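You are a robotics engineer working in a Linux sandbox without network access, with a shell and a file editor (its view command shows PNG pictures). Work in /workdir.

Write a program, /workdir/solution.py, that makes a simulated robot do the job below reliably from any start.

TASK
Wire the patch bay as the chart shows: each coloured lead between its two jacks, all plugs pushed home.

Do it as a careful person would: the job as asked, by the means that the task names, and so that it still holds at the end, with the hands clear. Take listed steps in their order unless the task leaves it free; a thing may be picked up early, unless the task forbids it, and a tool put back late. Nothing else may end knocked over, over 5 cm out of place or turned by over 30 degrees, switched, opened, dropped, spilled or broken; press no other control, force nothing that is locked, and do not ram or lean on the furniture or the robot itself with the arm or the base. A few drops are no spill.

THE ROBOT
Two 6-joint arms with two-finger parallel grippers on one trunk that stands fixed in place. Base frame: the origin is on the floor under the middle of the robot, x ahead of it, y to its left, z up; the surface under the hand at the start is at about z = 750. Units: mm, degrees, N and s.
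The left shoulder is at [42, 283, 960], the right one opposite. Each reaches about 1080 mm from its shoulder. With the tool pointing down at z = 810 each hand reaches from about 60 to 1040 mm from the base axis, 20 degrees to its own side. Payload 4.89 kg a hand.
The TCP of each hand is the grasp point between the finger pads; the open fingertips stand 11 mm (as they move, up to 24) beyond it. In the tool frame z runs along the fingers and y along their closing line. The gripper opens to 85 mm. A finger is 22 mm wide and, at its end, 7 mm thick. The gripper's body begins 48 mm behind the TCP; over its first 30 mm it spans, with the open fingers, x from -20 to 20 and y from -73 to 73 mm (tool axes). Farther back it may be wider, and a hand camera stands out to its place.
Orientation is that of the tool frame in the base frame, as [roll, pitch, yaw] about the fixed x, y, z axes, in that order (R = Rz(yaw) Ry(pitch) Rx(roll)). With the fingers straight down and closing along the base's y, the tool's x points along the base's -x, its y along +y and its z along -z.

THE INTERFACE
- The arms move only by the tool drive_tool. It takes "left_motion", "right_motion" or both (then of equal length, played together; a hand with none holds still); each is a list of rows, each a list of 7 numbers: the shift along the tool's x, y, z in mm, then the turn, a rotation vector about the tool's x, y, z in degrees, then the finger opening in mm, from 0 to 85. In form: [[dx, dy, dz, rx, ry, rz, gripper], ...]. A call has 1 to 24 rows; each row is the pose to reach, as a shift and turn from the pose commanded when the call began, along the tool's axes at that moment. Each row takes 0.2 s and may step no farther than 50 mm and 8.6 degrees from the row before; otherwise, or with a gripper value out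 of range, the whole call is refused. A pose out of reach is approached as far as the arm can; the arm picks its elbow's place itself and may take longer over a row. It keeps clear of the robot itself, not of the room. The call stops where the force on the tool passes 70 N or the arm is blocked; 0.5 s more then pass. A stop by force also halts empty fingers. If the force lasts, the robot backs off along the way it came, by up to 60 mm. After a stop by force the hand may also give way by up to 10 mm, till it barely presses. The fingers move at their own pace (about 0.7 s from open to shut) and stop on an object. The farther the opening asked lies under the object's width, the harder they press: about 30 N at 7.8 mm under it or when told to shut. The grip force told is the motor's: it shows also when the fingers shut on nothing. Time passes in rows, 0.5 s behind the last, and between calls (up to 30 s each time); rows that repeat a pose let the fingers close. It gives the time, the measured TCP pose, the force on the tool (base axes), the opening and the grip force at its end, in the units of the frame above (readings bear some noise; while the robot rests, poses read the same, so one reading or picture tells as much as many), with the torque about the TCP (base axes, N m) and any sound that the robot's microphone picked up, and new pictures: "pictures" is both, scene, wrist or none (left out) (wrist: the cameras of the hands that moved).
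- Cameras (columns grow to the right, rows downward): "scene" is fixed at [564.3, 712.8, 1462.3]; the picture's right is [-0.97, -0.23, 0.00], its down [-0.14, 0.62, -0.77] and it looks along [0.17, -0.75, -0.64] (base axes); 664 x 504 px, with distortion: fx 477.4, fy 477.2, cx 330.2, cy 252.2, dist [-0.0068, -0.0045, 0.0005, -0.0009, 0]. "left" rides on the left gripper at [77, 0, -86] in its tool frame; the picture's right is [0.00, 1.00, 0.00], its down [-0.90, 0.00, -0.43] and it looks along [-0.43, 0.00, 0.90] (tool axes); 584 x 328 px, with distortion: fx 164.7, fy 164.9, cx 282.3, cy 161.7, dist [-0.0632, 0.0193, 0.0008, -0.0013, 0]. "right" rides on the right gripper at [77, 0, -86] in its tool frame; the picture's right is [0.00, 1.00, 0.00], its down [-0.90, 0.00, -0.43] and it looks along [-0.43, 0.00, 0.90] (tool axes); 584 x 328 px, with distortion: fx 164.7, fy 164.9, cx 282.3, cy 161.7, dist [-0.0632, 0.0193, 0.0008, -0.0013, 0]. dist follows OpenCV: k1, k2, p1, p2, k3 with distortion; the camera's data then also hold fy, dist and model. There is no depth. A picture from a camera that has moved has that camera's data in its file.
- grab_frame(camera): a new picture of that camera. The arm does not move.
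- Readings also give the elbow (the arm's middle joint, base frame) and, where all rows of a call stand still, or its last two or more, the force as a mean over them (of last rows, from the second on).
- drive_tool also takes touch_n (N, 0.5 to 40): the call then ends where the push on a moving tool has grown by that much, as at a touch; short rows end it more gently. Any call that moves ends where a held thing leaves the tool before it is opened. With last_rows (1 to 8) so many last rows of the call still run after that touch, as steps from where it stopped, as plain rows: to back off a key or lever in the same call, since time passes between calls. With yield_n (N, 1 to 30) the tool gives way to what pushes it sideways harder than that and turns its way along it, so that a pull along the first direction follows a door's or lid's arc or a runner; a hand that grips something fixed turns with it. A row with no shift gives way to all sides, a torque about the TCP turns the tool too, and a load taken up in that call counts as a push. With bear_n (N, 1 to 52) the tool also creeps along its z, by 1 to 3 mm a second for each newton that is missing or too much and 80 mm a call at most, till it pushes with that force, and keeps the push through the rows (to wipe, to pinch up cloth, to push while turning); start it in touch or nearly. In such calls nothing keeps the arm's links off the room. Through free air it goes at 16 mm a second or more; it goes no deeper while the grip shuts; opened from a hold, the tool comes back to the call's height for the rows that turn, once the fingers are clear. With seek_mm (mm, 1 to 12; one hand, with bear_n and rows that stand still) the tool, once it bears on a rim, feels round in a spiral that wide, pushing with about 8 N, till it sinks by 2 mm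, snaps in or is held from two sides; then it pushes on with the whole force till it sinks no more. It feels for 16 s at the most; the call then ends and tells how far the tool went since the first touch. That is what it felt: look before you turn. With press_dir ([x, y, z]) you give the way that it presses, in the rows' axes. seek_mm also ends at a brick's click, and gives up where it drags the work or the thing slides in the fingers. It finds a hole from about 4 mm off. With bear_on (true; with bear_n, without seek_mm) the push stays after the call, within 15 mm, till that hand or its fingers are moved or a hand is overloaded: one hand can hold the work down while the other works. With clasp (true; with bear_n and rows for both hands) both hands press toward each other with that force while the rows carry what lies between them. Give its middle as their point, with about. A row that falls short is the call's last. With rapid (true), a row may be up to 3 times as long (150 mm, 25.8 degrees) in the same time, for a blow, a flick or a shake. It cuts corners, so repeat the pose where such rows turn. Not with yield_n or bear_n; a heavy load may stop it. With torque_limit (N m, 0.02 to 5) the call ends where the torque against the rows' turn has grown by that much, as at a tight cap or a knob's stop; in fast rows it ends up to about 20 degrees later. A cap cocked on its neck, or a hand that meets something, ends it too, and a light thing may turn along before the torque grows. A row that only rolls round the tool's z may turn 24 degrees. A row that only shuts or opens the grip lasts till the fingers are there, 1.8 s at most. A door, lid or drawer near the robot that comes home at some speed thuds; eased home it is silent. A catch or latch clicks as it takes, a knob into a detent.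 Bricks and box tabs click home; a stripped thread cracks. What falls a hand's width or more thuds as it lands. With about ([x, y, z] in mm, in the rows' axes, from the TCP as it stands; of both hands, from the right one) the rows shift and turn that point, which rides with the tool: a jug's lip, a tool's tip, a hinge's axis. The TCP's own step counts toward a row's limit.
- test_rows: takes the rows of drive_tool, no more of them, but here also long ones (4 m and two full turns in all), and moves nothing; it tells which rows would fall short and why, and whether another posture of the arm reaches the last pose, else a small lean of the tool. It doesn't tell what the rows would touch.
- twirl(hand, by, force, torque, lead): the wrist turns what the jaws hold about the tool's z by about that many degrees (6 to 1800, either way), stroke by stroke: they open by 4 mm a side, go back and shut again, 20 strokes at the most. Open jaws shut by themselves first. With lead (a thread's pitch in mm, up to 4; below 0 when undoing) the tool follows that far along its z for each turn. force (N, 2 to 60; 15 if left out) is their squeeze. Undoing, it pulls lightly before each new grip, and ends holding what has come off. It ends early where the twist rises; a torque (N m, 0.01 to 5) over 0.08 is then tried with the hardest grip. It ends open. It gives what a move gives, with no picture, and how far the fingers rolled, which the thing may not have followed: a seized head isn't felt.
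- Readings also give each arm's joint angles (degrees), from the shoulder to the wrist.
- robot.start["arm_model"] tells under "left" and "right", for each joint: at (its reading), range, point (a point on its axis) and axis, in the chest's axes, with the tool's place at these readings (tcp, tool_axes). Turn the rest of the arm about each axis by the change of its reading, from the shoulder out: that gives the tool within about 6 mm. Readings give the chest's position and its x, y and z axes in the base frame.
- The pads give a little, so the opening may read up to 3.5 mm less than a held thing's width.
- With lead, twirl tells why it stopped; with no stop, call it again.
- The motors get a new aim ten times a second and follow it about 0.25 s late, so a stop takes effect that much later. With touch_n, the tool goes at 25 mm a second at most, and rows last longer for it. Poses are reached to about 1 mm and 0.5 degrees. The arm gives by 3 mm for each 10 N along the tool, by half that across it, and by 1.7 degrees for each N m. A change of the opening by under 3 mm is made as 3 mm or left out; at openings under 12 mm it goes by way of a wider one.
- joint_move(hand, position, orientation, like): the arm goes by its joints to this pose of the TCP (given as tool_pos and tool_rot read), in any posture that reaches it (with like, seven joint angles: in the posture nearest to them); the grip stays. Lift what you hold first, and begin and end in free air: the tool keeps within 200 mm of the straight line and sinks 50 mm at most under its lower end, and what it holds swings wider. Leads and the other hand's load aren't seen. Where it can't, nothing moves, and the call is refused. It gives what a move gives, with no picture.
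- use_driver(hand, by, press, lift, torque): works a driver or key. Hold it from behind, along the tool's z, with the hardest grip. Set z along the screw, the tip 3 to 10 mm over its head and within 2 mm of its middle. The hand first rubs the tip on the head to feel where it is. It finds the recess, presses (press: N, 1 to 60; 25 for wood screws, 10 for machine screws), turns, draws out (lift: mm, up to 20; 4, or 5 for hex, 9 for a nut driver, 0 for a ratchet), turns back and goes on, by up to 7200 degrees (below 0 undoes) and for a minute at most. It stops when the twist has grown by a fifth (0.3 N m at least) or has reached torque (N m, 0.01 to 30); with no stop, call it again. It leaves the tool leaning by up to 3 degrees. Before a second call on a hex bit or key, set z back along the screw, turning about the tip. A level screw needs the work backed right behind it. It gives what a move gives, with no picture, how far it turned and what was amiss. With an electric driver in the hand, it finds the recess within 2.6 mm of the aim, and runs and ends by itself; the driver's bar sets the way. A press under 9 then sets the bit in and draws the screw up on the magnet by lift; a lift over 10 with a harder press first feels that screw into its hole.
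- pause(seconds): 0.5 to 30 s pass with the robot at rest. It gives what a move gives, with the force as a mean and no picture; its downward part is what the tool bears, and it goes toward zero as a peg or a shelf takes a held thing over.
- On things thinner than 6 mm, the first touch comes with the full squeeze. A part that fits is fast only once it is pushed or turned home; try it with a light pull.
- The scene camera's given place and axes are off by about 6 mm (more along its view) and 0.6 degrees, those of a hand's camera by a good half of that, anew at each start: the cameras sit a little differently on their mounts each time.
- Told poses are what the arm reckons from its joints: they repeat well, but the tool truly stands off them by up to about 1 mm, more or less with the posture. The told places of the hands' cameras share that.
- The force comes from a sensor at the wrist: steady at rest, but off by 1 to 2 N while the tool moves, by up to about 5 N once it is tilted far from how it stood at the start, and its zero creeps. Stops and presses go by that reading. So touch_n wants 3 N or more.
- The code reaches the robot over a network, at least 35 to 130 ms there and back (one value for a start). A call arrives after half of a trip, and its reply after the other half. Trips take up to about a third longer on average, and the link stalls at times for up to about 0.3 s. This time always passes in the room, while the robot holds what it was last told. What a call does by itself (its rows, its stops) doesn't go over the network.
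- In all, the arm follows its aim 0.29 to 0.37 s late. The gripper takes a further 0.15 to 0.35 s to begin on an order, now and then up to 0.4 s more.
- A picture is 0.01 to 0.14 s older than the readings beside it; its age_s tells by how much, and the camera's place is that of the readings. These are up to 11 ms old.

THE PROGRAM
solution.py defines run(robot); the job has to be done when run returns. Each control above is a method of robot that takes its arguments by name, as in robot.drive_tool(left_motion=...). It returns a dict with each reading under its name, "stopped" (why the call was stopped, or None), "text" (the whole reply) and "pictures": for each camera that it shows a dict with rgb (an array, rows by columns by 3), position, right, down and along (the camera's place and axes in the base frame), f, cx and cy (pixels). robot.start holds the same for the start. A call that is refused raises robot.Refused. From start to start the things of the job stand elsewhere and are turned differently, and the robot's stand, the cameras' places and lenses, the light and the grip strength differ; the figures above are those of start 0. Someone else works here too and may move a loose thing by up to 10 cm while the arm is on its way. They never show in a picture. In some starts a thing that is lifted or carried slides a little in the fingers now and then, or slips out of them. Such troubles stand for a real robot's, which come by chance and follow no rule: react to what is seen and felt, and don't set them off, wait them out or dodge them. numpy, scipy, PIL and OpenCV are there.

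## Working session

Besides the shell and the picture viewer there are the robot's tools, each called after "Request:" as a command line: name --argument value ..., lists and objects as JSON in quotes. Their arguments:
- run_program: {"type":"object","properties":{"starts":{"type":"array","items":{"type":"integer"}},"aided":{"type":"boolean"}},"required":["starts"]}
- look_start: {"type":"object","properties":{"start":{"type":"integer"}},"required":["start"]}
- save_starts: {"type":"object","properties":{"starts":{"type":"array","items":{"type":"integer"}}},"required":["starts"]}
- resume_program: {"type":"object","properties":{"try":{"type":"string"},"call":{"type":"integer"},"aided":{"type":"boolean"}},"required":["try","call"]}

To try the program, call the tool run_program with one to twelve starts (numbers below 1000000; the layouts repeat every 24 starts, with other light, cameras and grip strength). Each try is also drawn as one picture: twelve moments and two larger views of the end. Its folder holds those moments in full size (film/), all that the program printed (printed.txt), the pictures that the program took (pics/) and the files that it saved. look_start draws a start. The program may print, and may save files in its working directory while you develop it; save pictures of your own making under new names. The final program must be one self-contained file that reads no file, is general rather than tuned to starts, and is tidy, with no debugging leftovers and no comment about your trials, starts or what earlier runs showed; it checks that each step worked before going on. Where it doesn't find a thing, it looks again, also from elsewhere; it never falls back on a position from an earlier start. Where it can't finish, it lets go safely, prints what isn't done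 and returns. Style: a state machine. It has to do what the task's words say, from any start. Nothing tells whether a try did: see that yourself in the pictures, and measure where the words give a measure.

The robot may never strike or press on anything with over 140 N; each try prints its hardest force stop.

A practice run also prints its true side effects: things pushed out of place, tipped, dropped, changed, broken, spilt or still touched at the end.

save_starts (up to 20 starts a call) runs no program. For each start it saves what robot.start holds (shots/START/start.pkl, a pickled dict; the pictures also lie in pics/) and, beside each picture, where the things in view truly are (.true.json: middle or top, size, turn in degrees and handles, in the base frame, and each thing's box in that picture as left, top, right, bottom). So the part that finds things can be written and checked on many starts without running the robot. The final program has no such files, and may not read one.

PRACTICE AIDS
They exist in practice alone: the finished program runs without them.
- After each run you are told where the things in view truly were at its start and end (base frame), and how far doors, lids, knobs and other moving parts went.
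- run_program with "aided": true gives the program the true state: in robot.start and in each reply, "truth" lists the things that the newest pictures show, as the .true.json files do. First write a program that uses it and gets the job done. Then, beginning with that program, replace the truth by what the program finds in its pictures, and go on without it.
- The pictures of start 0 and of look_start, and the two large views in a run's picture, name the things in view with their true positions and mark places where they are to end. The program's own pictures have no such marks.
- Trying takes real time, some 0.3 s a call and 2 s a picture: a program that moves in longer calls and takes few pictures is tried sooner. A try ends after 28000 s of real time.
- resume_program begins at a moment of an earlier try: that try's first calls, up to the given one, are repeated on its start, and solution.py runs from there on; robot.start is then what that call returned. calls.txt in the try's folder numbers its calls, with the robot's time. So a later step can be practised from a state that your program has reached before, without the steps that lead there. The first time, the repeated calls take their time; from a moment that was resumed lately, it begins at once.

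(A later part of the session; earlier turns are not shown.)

```bash
cd /workdir; cat parts/g_space.py; sed -n 1,70p parts/a_base.py
```

```text
# ------------------------------------------------------------ room to move in

BLOCKED = 1000.0


def penalty(gap, berth, limit=0.0):
    """Nothing for a gap that exceeds the limit by the berth, BLOCKED and more for one under the limit."""
    return 6.0 * ramp(gap, limit + berth, limit) ** 2 + (gap < limit) * (BLOCKED + 10.0 * (limit - gap))


class Clutter:
    """Beads that the hand must not touch, beads of cords that give way, and zones to stay out of."""

    def __init__(self, rigid, soft, zones=None):
        self.rigid, self.soft = np.concatenate([NO_BEADS, *rigid]), np.concatenate([NO_BEADS, *soft])
        self.strict, self.zones = zones is not None, zones or []
        self.tree = cKDTree(np.concatenate([self.rigid[:, :3], self.soft[:, :3], [[0.0, 0.0, -1e4]]]))

    def plus(self, rigid=(), soft=()):
        return Clutter([self.rigid, *rigid], [self.soft, *soft])

    def distance(self, points, most):
        return np.minimum(self.tree.query(points, distance_upper_bound=most)[0], most)


@dataclasses.dataclass(frozen=True)
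class Outlook:
    """Where a camera may stand, how far apart its views should be and how high in the picture the thing should show.

    The camera may be asked to keep to one side of the thing, and out of line with its twin."""
    distances: tuple
    elevations: tuple
    apart: float = 65.0
    raised: float = 18.0
    side: np.ndarray = None
    twin: np.ndarray = None


class Space:
    """Everything that the arms must keep clear of, and what it costs to come near it."""

    def __init__(self, arms, table):
        self.arms, self.table = arms, table
        self.bay = self.chart = None
        self.lying = {}
        self.seated = {}
        self.loose = {}
        self.sags = {}
        self.chance = np.random.default_rng(0)

    def jacks_of(self, colour):
        return [jack for jack, holder in self.seated.items() if holder == colour]

    def ends(self, colour):
        """The two plugs of a lead that has one or both of them home."""
        plugs = [seated_plug(self.bay, jack) for jack in self.jacks_of(colour)]
        return plugs if len(plugs) == 2 else [plugs[0], self.loose[colour]]

    def cord(self, colour):
        return self.sags.get(colour, Sag()).beads(arch(*self.ends(colour)))

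    def wired(self, colour, jack):
        """This space as it would be with a lead's loose plug home."""
        space = copy.copy(self)
        space.seated, space.sags = {**self.seated, jack: colour}, {**self.sags, colour: Sag()}
        return space

    def spans(self):
        """The two ends on the panel of each lead that is wired."""
        ends = ([self.bay.jack(jack) for jack in self.jacks_of(colour)] for colour in dict.fromkeys(self.seated.values()))
        return [pair for pair in ends if len(pair) == 2]

    def under_chart(self, colour):
        """Whether a lying lead's cord runs out of sight at the chart's foot."""
        lead = self.lying[colour]
        return len(lead.plugs) == 2 and 0 < len(lead.cord) < 18 and self.chart.box().distance(lead.cord[:, :3]).min() < 20.0

    def fixtures(self):
        """The bay and the chart; until they are found, a block over the middle of the table stands in for them."""
        if self.bay is None or self.chart is None:
            table = self.table
            return [table.block((table.front + 120, table.back), (table.right + 200, table.left - 200), (0.0, 280.0))]
        return [self.bay.box(), self.chart.box(12.0)]

    def clutter(self, without=None, strict=False):
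        """The leads. Strictly, a zone round each standing one is closed, since the hand could hook its cord."""
        rigid = [lead.beads for colour, lead in self.lying.items() if colour != without]
        soft, zones = [], []
        for colour in sorted(set(self.seated.values()) - {without}):
            plugs, cord = self.ends(colour), self.cord(colour)
            rigid += [own[own[:, 2] > PANEL_Z] if k < len(self.jacks_of(colour)) else own
                      for k, own in enumerate(plug.beads() for plug in plugs)]
            soft += [cord, beads(np.linspace(cord[:11:2, :3], cord[:-12:-2, :3], 5)[1:-1], 0.0)]
            feet = flat([plug.at(TIP) for plug in plugs] + list(cord[5::4, :3]))
            axes = frame(UP, feet[1] - feet[0] + 1e-3)
            low, high, doubt = (feet @ axes).min(0), (feet @ axes).max(0), 24.0 if plugs[1].score else 55.0
            zones.append(Box(axes @ (low + high) / 2 + UP * (PANEL_Z + ARCH_HEIGHT / 2), axes, (high - low) / 2 + [doubt, doubt, ARCH_HEIGHT / 2]))
        return Clutter(rigid, soft, zones if strict else None)

    def cost(self, arm, p, R, opening, clutter, berth=6.0, load=None):
        """The cost of each tool pose; `load` gives the balls that a carried lead fills at such poses."""
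        shape = np.broadcast_shapes(p.shape[:-1], R.shape[:-2])
        p, R = np.broadcast_to(p, shape + (3,)).reshape(-1, 3), np.broadcast_to(R, shape + (3, 3)).reshape(-1, 3, 3)
        _, room, joints = arm.kinematics.solve(p, R)
        cost = 2.0 * ramp(room, 15.0, 0.0) ** 2 + (room < 0) * (BLOCKED - 10.0 * room)
        boxes = self.table.surroundings()[1:] + self.fixtures() + clutter.zones
        reachable = np.flatnonzero(room >= 0)
        for k in range(0, len(reachable), 500):
            part = reachable[k:k + 500]
            cost[part] += (self._arm_cost(arm, p[part], R[part], joints[part], clutter, boxes)
                           + self._hand_cost(p[part], R[part], hand_shape(opening), clutter, boxes, berth))
            if load is not None:
                cost[part] += self._load_cost(*load(p[part], R[part]), clutter, boxes)
        return cost.reshape(shape)

    def _arm_cost(self, arm, p, R, joints, clutter, boxes):
        balls, radii = link_balls(arm_links(arm.kinematics.base, joints, p, R))
        gap = (np.min([box.distance(balls) for box in boxes] + [balls[..., 2] - TABLE_Z], axis=0) - radii).min(1)
        hand = np.stack([p - 20 * R[..., 2], p - 90 * R[..., 2], p + R @ (CAMERA_AT - [10, 0, 10])], 1)
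        own = segment_distance(hand, joints[:, None, 0], joints[:, None, 1]).min(1) - 100.0
        other = next(a for a in self.arms if a is not arm)
        apart = other.waiting.query(np.concatenate([balls[:, 5:], hand], 1), distance_upper_bound=190.0)[0].min(1) - 125.0
        leads = (clutter.distance(balls[:, -13:], 90.0) - radii[-13:]).min(1)
        return penalty(np.min([gap, own, apart], axis=0), 22.0, 6.0) + 2 * ramp(leads, 30.0, 0.0) + 10 * ramp(leads, 5.0, -20.0)

    def _hand_cost(self, p, R, shape, clutter, boxes, berth):
        corners = p[:, None] + shape.corners @ R.transpose(0, 2, 1)
        cost = penalty(corners[..., 2].min(1) - TABLE_Z, max(berth - 6.0, 0.01))
        middle = p - 55 * R[..., 2]
        gap = np.full(len(p), FAR)
        for box in boxes:
            near = box.distance(middle) < 135 + berth
            gap[near] = np.minimum(gap[near], box.distance(corners[near]).min(1, initial=FAR))

        def gaps(things):
            inside = np.all((things[:, :3] > middle.min(0) - 170) & (things[:, :3] < middle.max(0) + 170), axis=1)
            local = (things[inside, :3] - p[:, None]).astype(np.float32) @ R.astype(np.float32)
            return shape.distance(local) - things[inside, 3], things[inside, 3], local

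        rims = beads(np.concatenate([box.rim(10.0) for box in self.fixtures()] + [box.rim(20.0) for box in clutter.zones]), 0.0)
        cost += penalty(np.minimum(gap, gaps(rims)[0].min(1, initial=FAR)), berth, 0.5)
        cost += penalty(gaps(clutter.rigid)[0].min(1, initial=FAR), 2.0 + berth, -1.0)
        soft, radii, local = gaps(clutter.soft)
        cost += 8.0 * np.sum(shape.between_fingers(local) & (radii > 0), axis=1)
        cost += 12.0 * ramp(np.where(radii > 0, soft + radii, FAR).min(1, initial=FAR), 3.0, -4.0)
        return cost + (np.maximum(berth - soft, 0.0) / (2.0 + 1.5 * radii + berth)).sum(1)

    def _load_cost(self, balls, radii, clutter, boxes):
        dragging = ramp((balls[..., 2] - radii).min(1), TABLE_Z + 10.0, TABLE_Z - 30.0) * (3.0 if clutter.strict else 0.3)
        balls = np.maximum(balls, [-np.inf, -np.inf, TABLE_Z])
        gap = (np.min([box.distance(balls) for box in boxes], axis=0) - radii).min(1)
        leads = (clutter.distance(balls, 90.0) - radii).min(1)
        return (np.minimum(penalty(gap, 25.0, -8.0), np.inf if clutter.strict else 4.0) + 2.0 * ramp(leads, 12.0, -15.0)
                + dragging + 1.5 * ramp(self.table.margin(balls).min(1), 70.0, -30.0) ** 2)

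    def viewpoint(self, arm, points, outlook, taken=()):
        """A pose from which the hand camera shows the points, unlike the views taken: (cost, place, axes)."""
        clutter = self.clutter(strict=True)
        points = points[spread_out(points, np.linalg.norm(points - points.mean(0), axis=1), np.ptp(points, axis=0).max() / 4, 12)]
        target = points.mean(0)
        around = np.array([heading(azimuth) * np.cos(np.radians(elevation)) + UP * np.sin(np.radians(elevation))
                           for azimuth in np.arange(0.0, 360.0, 20.0) for elevation in outlook.elevations])
        eyes = target + np.concatenate([around * distance for distance in outlook.distances])
        sight = unit(target - eyes)
        R = frame(sight, UP)[:, None] @ spin(UP * np.arange(0.0, 360.0, 45.0)[:, None]) @ spin([0.0, CAMERA_TILT - outlook.raised, 0.0])
        p = eyes[:, None] - R @ CAMERA_AT

        local = ((points - p[..., None, :]) @ R - CAMERA_AT) @ CAMERA_AXES
        x, y = np.abs(local[..., 0] / local[..., 2]), local[..., 1] / local[..., 2]
        framed = (x < 1.3) & (y > -0.88) & (y < np.minimum(0.8, 0.55 * np.maximum(x - 0.2, 0.0)))
        ways = unit(eyes[:, None] - points)
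        before = points[:, None] + ways[:, :, None] * np.arange(16.0, 130.0, 6.0)[:, None]
        behind = points[:, None] - ways[:, :, None] * np.arange(0.0, 240.0, 15.0)[:, None]
        hidden = 0.7 * ramp(clutter.distance(before, 20.0).min(-1), 14.0, 6.0)
        if self.bay is not None and self.chart is not None:
            on_chart = (self.chart.box(5.0).distance(behind) < 0) & (behind[..., 2] > TABLE_Z)
            hidden = np.max([hidden, on_chart.any(-1), *((box.distance(before) < 0).any(-1) for box in self.fixtures())], axis=0)
        cost = 10.0 * (1 - framed * (1 - hidden[:, None])).mean(-1) + 4.0 * np.log(np.linalg.norm(eyes - target, axis=1) / 100)[:, None]
        cost += np.abs(arm.kinematics.solve(p, R)[0] - arm.q).max(-1) / 90
        if outlook.side is not None:
            cost += 6.0 * ramp(angle_between(-flat(sight), outlook.side), 45.0, 100.0)[:, None]
        if outlook.twin is not None:
            cost += 3.0 * ramp(np.linalg.norm(np.cross(sight, outlook.twin - target), axis=1), 36.0, 18.0)[:, None]
        for view in taken:
            place, axes = view.pose()
            apart = angle_between(sight, target - place)
            cost += 7.0 * ramp(np.minimum(apart, 180 - apart), outlook.apart, 5.0)[:, None] ** 2
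            cost += ramp(angle_between(R[..., 1], axes[:, 0]), 90.0, 0.0)
        cost += self.cost(arm, p, R, OPEN, clutter, 18.0)
        best = np.unravel_index(np.argmin(cost), cost.shape)
        return cost[best], p[best], R[best]

    def rest_pose(self, arm):
        """Drawn back with the fingers down, as far from the middle of the table as the room allows."""
        middle = self.table.point(self.table.front + 200, (self.table.left + self.table.right) / 2)
        ahead = heading(bearing(middle - arm.kinematics.base) + np.arange(-75.0, 76.0, 5.0))
        p = flat(arm.kinematics.base) + 400 * ahead + UP * 1130.0
        R = frame(-UP, -ahead)
        cost = self.cost(arm, p, R, WIDE, self.clutter(strict=True), 30.0) - np.linalg.norm(p - middle, axis=1) / 100
        cost += 5.0 * ramp(np.abs(bearing(ahead)), 35.0, 55.0)
        return p[np.argmin(cost)], R[np.argmin(cost)]

    def mark(self, view, looker=None):
        """Notes which pixels of a view show an arm, the chart or the bay."""
        directions = sphere(30)
        for arm in self.arms:
            if arm is not looker:
                for a, b, radius, _ in arm.links + [(arm.p, arm.p - 150 * arm.R[:, 2], 45.0, 0)]:
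                    body = np.linspace(a, b, 5)[:, None] + radius * directions
                    view.clear *= 1 - view.cover(body.reshape(-1, 3))
        if self.chart is not None:
            view.on_chart = view.cover(self.chart.box(4.0).rim(10.0))
        if self.bay is not None:
            top = self.bay.box().rim(10.0)
            view.on_bay = view.cover(np.concatenate([top, top - UP * BAY_HEIGHT]), 1)
        return view


class Route:
    """A way through free air. Only its first and last stretch, straight out and in, may pass close to standing leads.

    If there is no such way, a daring one is taken, whose first and last stretch may lead anywhere.
    A hand with a load never rolls, since that would wind the lead round the fingers."""
    STEP, TURN_STEP, STEP_COST, STOP_COST, ENTANGLING = 18.0, 6.0, 0.06, 0.4, 28.0

    def __init__(self, space, arm, p, R, load):
        self.space, self.arm, self.load, self.kinematics = space, arm, load, arm.kinematics
        self.lenient, self.strict = space.clutter(), space.clutter(strict=True)
        self.nodes, self.exits, self.priced = [arm.q, self.kinematics.solve(p, R)[0]], set(), {}
        self.path, self.daring = [0, 1], False
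        if self.leg(0, 1).max() > 0.3:
            self.add_exits()
            self.path = self.explore((1.0, 1.6, 2.2, 1.3))
        if not self.path:
            self.daring = True
            self.path = self.explore((0.5, 1.0, 1.6))
        if not self.path:
            raise Setback("no free way was found")
        note("    route", "DARING" * self.daring, arm.name, self.path, [(self.leg(i, j).sum().round(1), self.leg(i, j).max().round(1)) for i, j in itertools.pairwise(self.path)])  #D

    def price(self, places, axes, clutter):
        return self.space.cost(self.arm, places, axes, self.arm.span, clutter, 16.0, self.load)

    def posed(self, q, i, j, share):
        """The poses at these joint readings; with a load, tilted so far from the tilt at one node to that at another."""
        places, axes = self.kinematics.pose(q)
        if self.load:
            first, last = self.kinematics.pose(np.array([self.nodes[i], self.nodes[j]]))[1][:, 2]
            axes = swing(turned(axes, first + (last - first) * share), UP) @ axes
        return places, axes

    def sweep(self, i, j, step, turn_step):
        a, b, share = self.nodes[i], self.nodes[j], np.linspace(0, 1, 61)
        places, axes = self.posed(np.linspace(a, b, 61), i, j, share[:, None])
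        turns = np.degrees(np.linalg.norm(np.diff(axes, axis=0), axis=(1, 2)) / np.sqrt(2))
        run = np.r_[0.0, np.cumsum(np.maximum(np.linalg.norm(np.diff(places, axis=0), axis=1) / step, turns / turn_step))]
        share = np.interp(np.linspace(0, run[-1], int(run[-1]) + 2)[1:], run, share)[:, None]
        return self.posed(a + (b - a) * share, i, j, share)

    def leg(self, i, j):
        """The costs along a leg. An arm that stands too close to something may draw back from it."""
        places, axes = self.sweep(i, j, self.STEP, self.TURN_STEP)
        cost = self.price(places, axes, self.lenient if (i, j) in self.exits else self.strict)
        if i == 0 and (i, j) in self.exits:
            excused = self.price(self.arm.p, self.arm.R, self.lenient)
            cost = np.where((cost >= BLOCKED) & (cost < excused + 15.0) & (np.arange(len(cost)) < 5), cost % BLOCKED / 20 + 6.0, cost)
        jumps = np.abs(np.diff(np.r_[[self.nodes[i]], self.kinematics.solve(places, axes)[0]], axis=0)).max(1)
        return cost + self.STEP_COST + BLOCKED * ((jumps > 40.0) | (i > 0) & (cost > self.ENTANGLING))

    def add_free(self, places, axes, count):
        tries = self.kinematics.solve(places, axes)[0]
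        detour = sum(np.abs(tries - end).max(1) for end in self.nodes[:2])
        merit = -self.price(places, axes, self.strict) - detour / 80
        free, first = merit > -BLOCKED, len(self.nodes)
        self.nodes += list(tries[free][spread_out(places[free], merit[free], 55.0, count)])
        return range(first, len(self.nodes))

    def add_exits(self):
        for end in (0, 1):
            place, axes = self.kinematics.pose(self.nodes[end])
            ways = [-flat(axes[:, 2]), self.space.table.axes[:, 1]]
            shifted = np.array([place + UP * up + way * out for up in (0, 50, 110, 190, 260) for out in (0, 70, 150, 240)
                                for way in ways[:1 + (out > 0 and up > 0)]][1:])
            nodes = self.add_free(shifted, np.broadcast_to(axes, (len(shifted), 3, 3)), 9)
            self.exits |= {(node, 1) if end else (0, node) for node in nodes}

    def add_stopovers(self, spread):
        chance, (a, b) = self.space.chance, self.nodes[:2]
        share = np.clip(chance.uniform(-0.3, 1.3, (200, 1)), 0.0, 1.0)
        tries = a + (b - a) * share + spread * chance.uniform([-20, -45, -20, -25, -15, -30], [20, 0, 45, 25, 15, 30], (200, 6))
        self.add_free(*self.posed(tries, 0, 1, np.clip(share + chance.uniform(-0.5, 0.5, (200, 1)), 0.0, 1.0)), 14)

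    def explore(self, spreads):
        for spread in spreads:
            self.add_stopovers(spread)
            if self.daring:
                self.exits = {leg for node in range(2, len(self.nodes)) for leg in ((0, node), (node, 1), (0, 1))}
                self.priced = {leg: cost for leg, cost in self.priced.items() if cost < BLOCKED}
            path = self.search()
            if path:
                return path
        return None

    def search(self):
        """The cheapest path, if there is one. Each leg is priced only once it lies on the path that looks best."""
        places, axes = self.kinematics.pose(np.array(self.nodes))
        own = self.price(places, axes, self.strict)
        turns = np.degrees(np.linalg.norm(axes[:, None] - axes, axis=(2, 3)) / np.sqrt(2))
        steps = np.maximum(np.linalg.norm(places[:, None] - places, axis=2) / self.STEP, turns / self.TURN_STEP)
        weights = self.STOP_COST + 1.5 * self.STEP_COST * steps + 0.5 * own[:, None] + own + BLOCKED * (own[:, None] >= BLOCKED)
        fresh = sorted(self.exits)
        while True:
            self.priced.update({leg: self.STOP_COST + self.leg(*leg).sum() for leg in fresh if leg not in self.priced})
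            for leg, weight in self.priced.items():
                weights[leg] = weight
            total, before = csgraph.dijkstra(weights, indices=0, return_predecessors=True)
            if total[1] >= BLOCKED:
                return None
            path = [1]
            while path[0] != 0:
                path.insert(0, int(before[path[0]]))
            fresh = [leg for leg in itertools.pairwise(path) if leg not in self.priced]
            if not fresh:
                return path

    def poses(self, pace):
        legs = [self.sweep(i, j, 40.0 * pace, 7.4 * pace) for i, j in itertools.pairwise(self.path)]
        return map(np.concatenate, zip(*legs))
"""Wire the patch bay as its chart shows."""
import collections
import contextlib
import copy
import dataclasses
import functools
import itertools

import cv2
import numpy as np
from scipy import ndimage, optimize, sparse
from scipy.sparse import csgraph
from scipy.spatial import ConvexHull, cKDTree
from scipy.spatial.transform import Rotation

# ---------------------------------------------------------------- parts (mm)

UP = np.array([0.0, 0.0, 1.0])
TABLE_Z = 750.0
BAY_HEIGHT, BAY_HALF = 52.0, np.array([178.0, 68.0])
COLUMNS, PITCH, ROW_GAP = 8, 40.0, 64.0
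OUT, IN = 0, 1
JACKS = list(itertools.product((OUT, IN), range(COLUMNS)))
BARREL_R, BARREL_HALF, SHAFT, CONE = 7.0, 16.0, 30.0, 12.0
TIP = BARREL_HALF + SHAFT
CORD_R, CORD_LENGTH = 2.5, 248.0
LEG, LEG_GAP, ARCH_HEIGHT = 146.0, 40.0, 170.0
PANEL_Z = TABLE_Z + BAY_HEIGHT
CHART_WIDTH, CHART_LENGTH, CHART_LEAN = 420.0, 300.0, 30.0
CHART_PITCH, CHART_ROWS = 43.8, (221.0, 152.0)
CAMERA_AT = np.array([77.0, 0.0, -86.0])
CAMERA_TILT = 25.4
FAR = 99.0


class Setback(Exception):
    """A step did not work; the lead is looked at afresh."""


class Snag(Setback):
    """A cord holds the hand back."""


# ------------------------------------------------------------------ geometry

def unit(v):
    v = np.asarray(v, float)
    return v / np.maximum(np.linalg.norm(v, axis=-1, keepdims=True), 1e-12)


def dot(a, b):
    return np.sum(a * b, axis=-1)


def flat(v):
    return np.asarray(v, float) * [1.0, 1.0, 0.0]


def heading(degrees):
    a = np.radians(degrees)
    return np.stack([np.cos(a), np.sin(a), np.zeros_like(a)], -1)


def bearing(v):
    return np.degrees(np.arctan2(v[..., 1], v[..., 0]))


def wrap(degrees, low=-180.0):
    return (degrees - low) % 360.0 + low
```

```bash
cd /workdir; diff bak/r019/h_plan.py parts/h_plan.py; diff bak/r019/k_job.py parts/k_job.py; cat tmp/d5.py tmp/d6.py
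```

```text
245,248d244
< def nearest_lean(degrees):
<     return np.rint(degrees / 15.0).astype(int) % len(LEANS)
< 
< 
255,261d250
< def out_of_the_way(space, colour):
<     """Whether a lead's loose plug stands on the panel, or lies toward the front, clear of the back row."""
<     anchor, plug = space.ends(colour)
<     ahead = (plug.at(np.array([-BARREL_HALF, TIP])) - anchor.centre) @ space.bay.axes[:, 1]
<     return stands(plug, space.bay) or ahead.max() < -20.0
< 
< 
277a267,274
> def well_placed(space, colour, jack, limit):
>     """Whether a lead's loose plug can be taken at less than the given cost, and keeps clear of the back row."""
>     anchor, plug = space.ends(colour)
>     ahead = (plug.at(np.array([-BARREL_HALF, TIP])) - anchor.centre) @ space.bay.axes[:, 1]
>     note("   placed", colour, ((plug.centre - anchor.centre) @ space.bay.axes).round(), round(plan_second(space, colour, jack)[0]))  #D
>     return (stands(plug, space.bay) or ahead.max() < -20.0) and plan_second(space, colour, jack)[0] < limit
> 
> 
282c279
<     LANDING = -125.0
---
>     LANDING = -123.0
293c290,294
<         self.landing = crowded + off_panel + (wrap(LEANS - bay.yaw - self.LANDING) / 15.0) ** 2
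---
>         astray = wrap(LEANS - bay.yaw - self.LANDING)
>         self.landing = crowded + off_panel + (astray / 15.0) ** 2 + 5.0 * ramp(astray, -5.0, -25.0)
> 
>     def best(self, arm, slant, side, drop=62.0):
>         """(cost, lean) with the second plug hanging `side` degrees round from the way the hand leans and `drop` below the first.
295,297c296,298
<     def best(self, arm, slant, side):
<         """(cost, lean) with the second plug hanging `side` degrees round from the way the hand leans."""
<         costs = self.seating[arm, slant] + self.landing[nearest_lean(LEANS + side)]
---
>         The higher that plug hangs, the more it swings to the left as it is set down."""
>         swerve = np.clip(drop - 71.0, -22.0, 6.0)
>         costs = self.seating[arm, slant] + np.interp(LEANS + side + swerve, LEANS, self.landing, period=360.0)
61,64d60
<                 try:  #D
<                     self.work.calibrate(arm); done.append(arm)  #D
<                 except Setback as e: note("   not calibrated", arm.name, e)  #D
<                 continue  #D
67a64,65
>                     self.work.align_scene(self.work.overview())
>                 note("   calibrated", [a.name for a in done])  #D
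71d68
<         self.work.align_scene(self.work.overview())
248c245
<         cost, self.lean = self.options.best(arm, grasp.slant, grasp.side)
---
>         cost, self.lean = self.options.best(arm, grasp.slant, grasp.side, held.centre[2] - loose.centre[2] if loose else HANG_DROP)
309a307,310
>     def may_wait(self):
>         """Whether the loose plug can stay where it is till its turn; it needs more room if other leads are still to come."""
>         return well_placed(self.space, self.colour, self.open_jacks(self.colour)[0], 22.0 if self.unstarted() else 35.0)
> 
313c314
<         if out_of_the_way(self.space, self.colour):
---
>         if self.colour not in self.standing and self.may_wait():
318c319
<         """A loose plug may wait for its turn if it is out of the way; if not, the lead is set down afresh."""
---
>         """A lead whose loose plug stands badly is set down afresh, twice at the most."""
321c322
<         if not out_of_the_way(self.space, self.colour) and len(self.leans[self.colour]) < 3:
---
>         if len(self.leans[self.colour]) < 5 and not self.may_wait():
365c366
<         grasps = [grasp for arm in self.arms for grasp in wiring_grasps(space, arm, plug, rest, clutter)]
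---
>         grasps = [grasp for arm in self.arms for grasp in wiring_grasps(space, arm, plug, rest, clutter) if grasp.cost < 25.0]
368a370
>         note("  unplug grasp", grasp.arm.name, round(grasp.cost, 1), grasp.slant, round(grasp.side), round(wrap(bearing(-grasp.inward) - space.bay.yaw)))  #D
380c382
<         arm.line(arm.p + HOVER * UP)
---
>         arm.feel_along(*straight(arm.p, arm.R, arm.p + HOVER * UP, arm.R, 8.0))
395c397
<             arm.line(arm.p + (PANEL_Z + HOVER - tip[2]) * UP, step=8.0)
---
>             arm.feel_along(*straight(arm.p, arm.R, arm.p + (PANEL_Z + HOVER - tip[2]) * UP, arm.R, 8.0))
from dev import *
import re
for d in sorted(glob.glob(f'/workdir/runs/{sys.argv[1]}_start*'),key=lambda d:int(d.split('start')[-1])):
    run=d.split('/')[-1]; first={}; later={}; st=None; pend=None
    for l in open(d+'/log.txt'):
        m=re.match(r'\[ *([\d.]+) c(\d+) p(\d+)\] +(.*)',l)
        if not m: continue
        t=m[4]
        if t.startswith('STATE'):
            if st and st[0]=='check_second' and st[1] not in first and t.split()[1]=='choose_lead': first[st[1]]=int(m[3])+1
            st=t.split()[1:]
        if t.startswith('second plan'): later.setdefault(st[1],[]).append(round(float(t.split()[2])))
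    out=[]
    for c,n in first.items():
        try:
            sp=restore(run,n)
            for a in sp.arms: a.parked=True
            cost=plan_second(sp,c,max(W[c]))[0]
            a,p=sp.ends(c); q=(p.centre-a.centre)@sp.bay.axes
            out.append(f"{c[:2]}({q[0]:.0f},{q[1]:.0f},{q[2]:.0f}) {cost:.0f}>{','.join(map(str,later.get(c,[])))}")
        except Exception as e: out.append(f'{c} {e!r}')
    print(run[4:].replace('start',''),*out,sep=' | ',flush=True)
import glob,re,sys,numpy as np,collections
rows=[]
for run in sys.argv[1:]:
    for d in sorted(glob.glob(f'/workdir/runs/{run}_start*')):
        st=None; pend=None; last=None
        for l in open(d+'/log.txt'):
            m=re.match(r'\[ *([\d.]+) c(\d+) p(\d+)\] +(.*)',l)
            if not m: continue
            t=m[4]
            if t.startswith('STATE'):
                if pend and last and st[0]=='check_second': rows.append(pend+last); pend=None
                last=None; st=t.split()[1:]
            if t.startswith('hanging'): h=[float(x) for x in re.findall(r'-?[\d.]+',t)[:3]]
            if t.startswith('side'): v=t.split(); pend=[st[1],float(v[1]),float(v[-1]),np.hypot(h[0],h[1]),-h[2]]
            if t.startswith('second [[') and pend and st[1]==pend[0]: last=[float(x) for x in re.findall(r'-?[\d.]+',t)[:3]]
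R=np.array([r[1:] for r in rows]); col=np.array([r[0] for r in rows])
pred=(R[:,0]+R[:,1]+180)%360-180; act=np.degrees(np.arctan2(R[:,5],R[:,4])); rad=np.hypot(R[:,4],R[:,5]); up=R[:,6]>14
for c in dict.fromkeys(col):
    k=(col==c)&up; print(c,k.sum(),'pred',pred[k].mean().round(),pred[k].std().round(),'act',act[k].mean().round(),act[k].std().round(),'err sd',(act-pred)[k].std().round(),'rad',rad[k].mean().round(),rad[k].std().round())
for lo,hi in ((0,55),(55,65),(65,75),(75,85),(85,200)):
    k=(R[:,3]>=lo)&(R[:,3]<hi); u=k&up
    print('drop',lo,hi,k.sum(),'fell',(k&~up).sum(),'err',(act-pred)[u].mean().round(),(act-pred)[u].std().round(),'rad',rad[u].mean().round(),rad[u].std().round(),'gap',R[u,2].mean().round())
for lo,hi in ((-180,-145),(-145,-132),(-132,-120),(-120,-110),(-110,-60)):
    k=(pred>=lo)&(pred<hi); u=k&up
    print('pred',lo,hi,k.sum(),'fell',(k&~up).sum(),'act',act[u].mean().round(),act[u].std().round())
print([(c,*r.round().tolist()) for c,r in zip(col[~up],R[~up])])
```

```bash
cd /workdir; cat parts/f_arm.py parts/i_seat.py; ./py tmp/d5.py 021 2>&1 | head -100
```

```text
# ----------------------------------------------------------------------- arms

WIDE, OPEN, NARROW, SHUT = 85.0, 28.0, 20.0, 0.0
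TUG_N = 4.0


def straight(p0, R0, p1, R1, step=20.0, turn_step=6.0):
    """Poses along a straight line, without the first."""
    turn = spin_of(R0.T @ R1)
    n = int(max(1, np.ceil(np.linalg.norm(p1 - p0) / step), np.ceil(np.linalg.norm(turn) / turn_step)))
    t = np.arange(1, n + 1)[:, None] / n
    return p0 + (p1 - p0) * t, R0 @ spin(turn * t)


class Arm:
    """One arm: its latest readings, its moves and its camera."""

    def __init__(self, robot, name):
        self.robot, self.name = robot, name
        self.kinematics = Kinematics(robot.start, name)
        self.camera = Camera(name, robot.start["pictures"][name])
        self.sounds, self.idle = [], collections.deque([np.zeros(7)], 60)
        self.read(robot.start)
        self.opening = min(WIDE, self.width)
        self.parked, self.tether = False, None
        self.stand_by()

    def read(self, reply):
        self.p = np.array(reply[self.name + "_tool_pos"], float)
        self.R = Rotation.from_euler("xyz", reply[self.name + "_tool_rot"], degrees=True).as_matrix()
        self.force = np.array(reply[self.name + "_ft_force"], float)
        self.width = float(reply[self.name + "_gripper_width"])
        self.sounds += [line for line in reply.get("text", "").splitlines() if line.startswith("heard")]
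        self.q, _, joints = self.kinematics.solve(self.p, self.R)
        self.links = arm_links(self.kinematics.base, joints, self.p, self.R)
        self.reply = reply  #D

    def stand_by(self):
        """Notes the room that the arm takes up here, where it waits whenever the other one works."""
        hand = [self.p, self.p - 80 * self.R[:, 2], self.p + self.R @ CAMERA_AT]
        self.waiting = cKDTree(np.concatenate([link_balls(self.links)[0], hand]))

    @property
    def span(self):
        """The opening of the hand's shape to reckon with."""
        return next(width for width in (14.0, NARROW, OPEN, WIDE) if width > min(self.width, WIDE) - 3.0)

    @property
    def pull(self):
        """The force on the tool, less what the sensor reads in free air at this tilt."""
        tilts, forces = np.hsplit(np.array(self.idle), [4])
        offsets = np.linalg.solve(tilts.T @ tilts + 0.1 * np.eye(4), tilts.T @ forces)
        return self.force - np.r_[self.R[:, 2] + UP, 1.0] @ offsets

    def tare(self):
        """Notes what the force sensor reads in free air."""
        note("    tare", self.name, self.pull.round(1), len(self.idle)) if np.linalg.norm(self.pull) > 1.8 else None  #D
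        if np.linalg.norm(self.pull) < 1.5 * TUG_N:
            self.idle.append(np.r_[self.R[:, 2] + UP, 1.0, self.force])

    def heard(self, sound):
        return any(sound in line for line in self.sounds)

    def forget(self, sound):
        """Tells how often a sound was heard since it was last forgotten."""
        count = sum(sound in line for line in self.sounds)
        self.sounds = [line for line in self.sounds if sound not in line]
        return count

    def drive(self, rows, **options):
        """Plays the rows; gives the reason if the arm was stopped."""
        try:
            reply = self.robot.drive_tool(**{self.name + "_motion": rows}, pictures="none", **options)
        except self.robot.Refused as refusal:
            raise Setback(f"a move was refused: {refusal}") from refusal
        self.parked = False
        before = len(self.sounds)  #D
        self.read(reply)
        if len(self.sounds) > before: note("    sound", self.sounds[before:])  #D
        return reply["stopped"]

    def row(self, shift, turn):
        """A row for a shift and a turn given in base axes."""
        return [*map(float, self.R.T @ shift), *map(float, self.R.T @ turn), float(self.opening)]

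    def follow(self, places, axes, **options):
        """Goes through the poses; gives the reason if the arm was stopped."""
        poses = list(zip(places, axes))
        while poses:
            poses = list(zip(*straight(self.p, self.R, *poses[0], 45.0, 8.0))) + poses[1:]
            batch, poses = poses[:24], poses[24:]
            stopped = self.drive([self.row(p - self.p, spin_of(R @ self.R.T)) for p, R in batch], **options)
            if stopped:
                return stopped
            if np.linalg.norm(self.p - batch[-1][0]) > 20:
                return "the arm fell short"
        return None

    def move(self, places, axes, **options):
        stopped = self.follow(places, axes, **options)
        if stopped:
            raise Setback(stopped)

    def line(self, p, R=None, step=15.0, **options):
        self.move(*straight(self.p, self.R, p, self.R if R is None else R, step), **options)

    def creep(self, places, axes, limit):
        """Goes slowly through the poses, and gives up where something resists with the given force."""
        poses = list(zip(places, axes))
        for _ in range(3):
            before = self.force
            stopped = self.follow(*zip(*poses), touch_n=limit)
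            if not stopped:
                return
            note("    creep stop", stopped[:90], (self.force - before).round(1), self.p.round())  #D
            if "force" not in stopped:
                break
            nearest = np.argmin([np.linalg.norm(p - self.p) + 2 * np.linalg.norm(spin_of(R @ self.R.T)) for p, R in poses])
            poses = poses[nearest:]
        raise Setback(stopped)

    def feel_along(self, places, axes, undo=False):
        """Goes slowly through the poses. If a cord holds the hand back, it retraces its way: till that is slack, or all of it."""
        places, axes, reached = np.r_[[self.p], places], np.r_[[self.R], axes], 0
        for _ in range(4):
            stopped = self.follow(places[reached:], axes[reached:], touch_n=TUG_N)
            if not stopped:
                return
            if "force" not in stopped:
                raise Setback(stopped)
            gaps = np.linalg.norm(places - self.p, axis=1) + 2 * np.linalg.norm(spin_of(axes @ self.R.T), axis=1)
            pull, last = self.pull, np.argmin(gaps)
            reached = max(last - 4, 0)
            self.move(places[reached:last + 1][::-1], axes[reached:last + 1][::-1])
            note("    tug", stopped[:20], pull.round(1), self.pull.round(1), self.p.round(), last)  #D
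            if max(np.linalg.norm(pull - self.pull), 0.5 * np.linalg.norm(pull)) > 0.5 * TUG_N:
                break
        if undo:
            self.follow(places[reached::-1], axes[reached::-1], touch_n=TUG_N)
        self.slacken()
        raise Snag("a cord holds the hand back")

    def slacken(self):
        """Gives way to whatever pulls at the hand."""
        for _ in range(12):
            if np.linalg.norm(self.pull) > TUG_N:
                note("    slacken", self.pull.round(1))  #D
                self.line(self.p + 5.0 * unit(self.pull))

    def settle(self, p, R):
        """Takes out what is left between the measured pose and the wanted one."""
        for _ in range(2):
            if np.linalg.norm(self.p - p) < 0.5 and np.linalg.norm(spin_of(self.R.T @ R)) < 0.5:
                return
            self.line(p, R)

    def wait(self, seconds):
        self.read(self.robot.pause(seconds=seconds))

    def grip(self, opening):
        if opening != self.opening:
            self.opening = opening
            self.drive([self.row(np.zeros(3), np.zeros(3))] * 3)


# ------------------------------------------------------- pushing a plug home

class Seating:
    """Feels a held plug into a jack and pushes it until it has snapped in and goes no deeper."""
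    ON_RIM, FOUND, PAST_MOUTH, TOO_DEEP = 0.9, 4.0, 13.0, SHAFT + 4.0
    FEEL_N, ENTER_N, SNAP_N, BOTTOM_N = 6.0, 13.0, 38.0, 22.0
    PECKS = [(0.0, 0), (3.4, 0), (3.4, 180), (3.4, 60), (3.4, 240), (3.4, 120), (3.4, 300), (6.8, 0), (6.8, 180), (5.9, 30),
             (5.9, 210), (5.9, 150), (5.9, 330), (5.9, 90), (5.9, 270), (10.2, 0), (10.2, 180), (9.0, 19), (9.0, 199), (9.0, 161), (9.0, 341)]

    def __init__(self, arm, hold, mouth, lean):
        self.arm, self.hold, self.mouth, self.lean = arm, hold, mouth, lean
        self.zero = arm.force

    @property
    def depth(self):
        return self.mouth[2] - self.hold.plug(self.arm).at(TIP)[2]

    @property
    def force(self):
        return self.arm.force - self.zero

    @property
    def home(self):
        return self.arm.heard("snap")

    def step(self, shift, turn=np.zeros(3)):
        """A small move; it turns the plug about the jack's mouth."""
        shift = shift + (spin(turn) - np.eye(3)) @ (self.arm.p - self.mouth + 3.0 * UP)
        stopped = self.arm.drive([self.arm.row(shift, turn)] * 2)
        note("      seat", ((self.hold.plug(self.arm).at(TIP) - self.mouth) @ frame(UP, heading(self.lean))).round(1), "F", (self.force @ frame(UP, heading(self.lean))).round(1), turn.round(1) if turn.any() else "")  #D
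        if stopped and not self.home:
            raise Setback(stopped)

    def press(self, push, steps=14):
        """Goes down, giving way sideways, until the plug stalls under the given push."""
        for _ in range(steps):
            if self.depth > self.TOO_DEEP:
                return
            before, push = self.depth, self.BOTTOM_N if self.home else push
            self.step(0.15 * flat(self.force) - UP * np.clip(0.3 * (push - self.force[2]), -2.0, 3.0))
            if self.force[2] > 0.75 * push and self.depth - before < 0.35 and np.linalg.norm(flat(self.force)) < 2.5:
                return

    def relax(self):
        self.step(self.force * [0.15, 0.15, 0.25])

    def peck(self, offset, reach):
        """Comes down on a spot near the mouth, from so far above the panel, until the tip touches."""
        p, R = self.hold.upright(self.mouth + offset + reach * UP, self.lean)
        self.arm.line(p, R, step=10.0)
        self.arm.settle(p, R)
        self.step(np.zeros(3))
        self.zero = self.arm.force
        self.arm.follow(*straight(p, R, p - (2 * reach + 6.0) * UP, R, 2.0), touch_n=4.5)
        self.press(self.FEEL_N, 4)
        note("     peck", round(np.linalg.norm(offset), 1), round(wrap(bearing(offset) - self.lean, 0.0)), round(self.depth, 1))  #D

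    def find_mouth(self):
        """A first touch beside the jack tells how far the plug truly stands out of the fingers.

        Spots where the tip sinks a little lie on the mouth's rim; their middle is tried next."""
        self.peck(9.5 * heading(self.lean + 90.0), SKIM)
        self.hold.centre -= self.depth * self.hold.axis
        offsets, rim = [distance * heading(self.lean + way) for distance, way in self.PECKS], []
        while offsets:
            offset = offsets.pop(0)
            self.step(UP * (3.0 + self.depth + 0.3 * self.force[2]))
            self.peck(offset, 4.0)
            if self.depth > self.FOUND:
                return
            if self.depth > self.ON_RIM:
                rim.append(offset)
                if 1 < len(rim) < 6:
                    offsets.insert(0, np.mean(rim, axis=0))
        raise Setback("the plug does not find its jack")

    def straighten(self):
        """Tilts a plug that wedges in the mouth, one way after the other, for as long as that lets it in deeper."""
        ways = collections.deque(heading(self.lean + np.array([90.0, -90.0, 0.0, 180.0])))
        best, best_tilt, tilt, misses = self.depth, np.zeros(3), np.zeros(3), 0
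        while best < self.PAST_MOUTH and not self.home:
            if misses == len(ways) or np.linalg.norm(best_tilt) > 14.0:
                raise Setback("the plug wedges in its jack")
            trial = best_tilt + ways[0] * np.clip(11.0 / max(best - 6.0, 1.0), 1.5, 3.5)
            self.step(UP * (self.depth - 4.5 + 0.3 * self.force[2]))
            self.step(np.zeros(3), trial - tilt)
            tilt = trial
            self.press(self.ENTER_N)
            if self.depth > best + 0.3:
                best, best_tilt, misses = self.depth, tilt, 0
            else:
                ways.rotate(-1)
                misses += 1

    def run(self):
        self.arm.forget("snap")
        try:
            self.find_mouth()
            self.press(self.ENTER_N)
            self.straighten()
            self.press(self.SNAP_N, 20)
        finally:
            self.relax()
        if not self.home:
            raise Setback("the plug did not snap home")
35 | re(-15,-40,25) 3>21,5,1000,1000 | bl(-9,-123,-36) 5>28,25 | ye(-25,-41,26) 3>4 | gr(-21,-39,25) 4>3 | wh(-19,-39,24) 3>1 | pu(-18,-39,24) 4>2 | or(-40,-18,27) 21>24,16
39 | re(-6,-45,28) 3>41 | bl(-16,-46,25) 10>1000,3 | ye(-37,-45,26) 29>43 | gr(-23,-38,25) 4>2 | wh(-19,-45,27) 3>1 | pu(-24,-37,25) 4>10 | or(-37,-21,25) 13>13
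41 | re(-5,-42,26) 3>2 | bl(26,-83,-1) 1000>676,179,133,135,130 | ye(1,-49,24) 156>1000 | gr(-22,-41,26) 4>5,56 | wh(-34,-35,27) 12>31 | pu(-12,-40,24) 3>9 | or(-14,-41,25) 3>1
45 | re(-4,-40,24) 3>9 | bl(-19,-46,23) 4>5 | ye(-24,-48,24) 4>9 | gr(-20,-40,26) 4>28 | wh(-21,-40,24) 3>2 | pu(-19,-37,25) 3>4 | or(-42,-15,26) 46>4
48 | re(-2,-40,24) 3>12 | bl(-0,-54,28) 5>7 | ye(-12,-47,26) 5>73,2 | gr(-12,-42,25) 4>3 | wh(-20,-42,25) 5>2 | pu(-16,-39,24) 3>4 | or(-17,-41,25) 4>2
49 | re(-7,-40,25) 3>7 | bl(-10,-51,27) 4>1 | ye(-13,-41,25) 4>4 | gr(-8,-40,25) 4>3 | wh(-7,-45,25) 3>1 | pu(-27,-34,25) 4>11 | or(-41,-36,27) 4>2
50 | re(-10,-42,26) 3>4 | bl(-31,-37,25) 27>4 | ye(-22,-46,28) 3>8 | gr(-32,-49,7) 1000>3,3 | wh(-13,-42,25) 3>1 | pu(-28,-37,27) 4>4 | or(-50,-32,28) 79>74,90,2
51
52 | re(-17,-41,28) 3>6 | bl(-16,-46,23) 3>2 | ye(-15,-42,24) 3>3 | gr(-16,-40,24) 4>4 | wh(-14,-40,25) 3>1 | pu(-13,-41,26) 3>14 | or(-30,-67,22) 3>1,1
53 | re(-19,-35,23) 4> | bl(-26,-42,24) 4> | ye(-16,-40,25) 3> | gr(-18,-42,25) 4> | wh(-15,-41,24) 3> | pu(-16,-39,23) 3>9,1000,1000 | or(-39,-22,26) 128>1
54 | re(-8,-41,25) 3> | bl(-24,-56,24) 3>1 | ye(-24,-43,24) 4> | gr(-24,-37,26) 4>1000,13 | wh(-14,-44,25) 3>52 | pu(-23,-37,25) 4>18 | or(-30,-30,25) 32>2
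55 | re(-11,-40,24) 3> | bl(-28,-51,28) 9> | ye(-34,-43,22) 28> | gr(-27,-35,24) 5> | wh(-15,-41,25) 3> | pu(-21,-38,24) 3>23,1000,1000,1000,1000,1000 | or(-23,-48,29) 4>3
```

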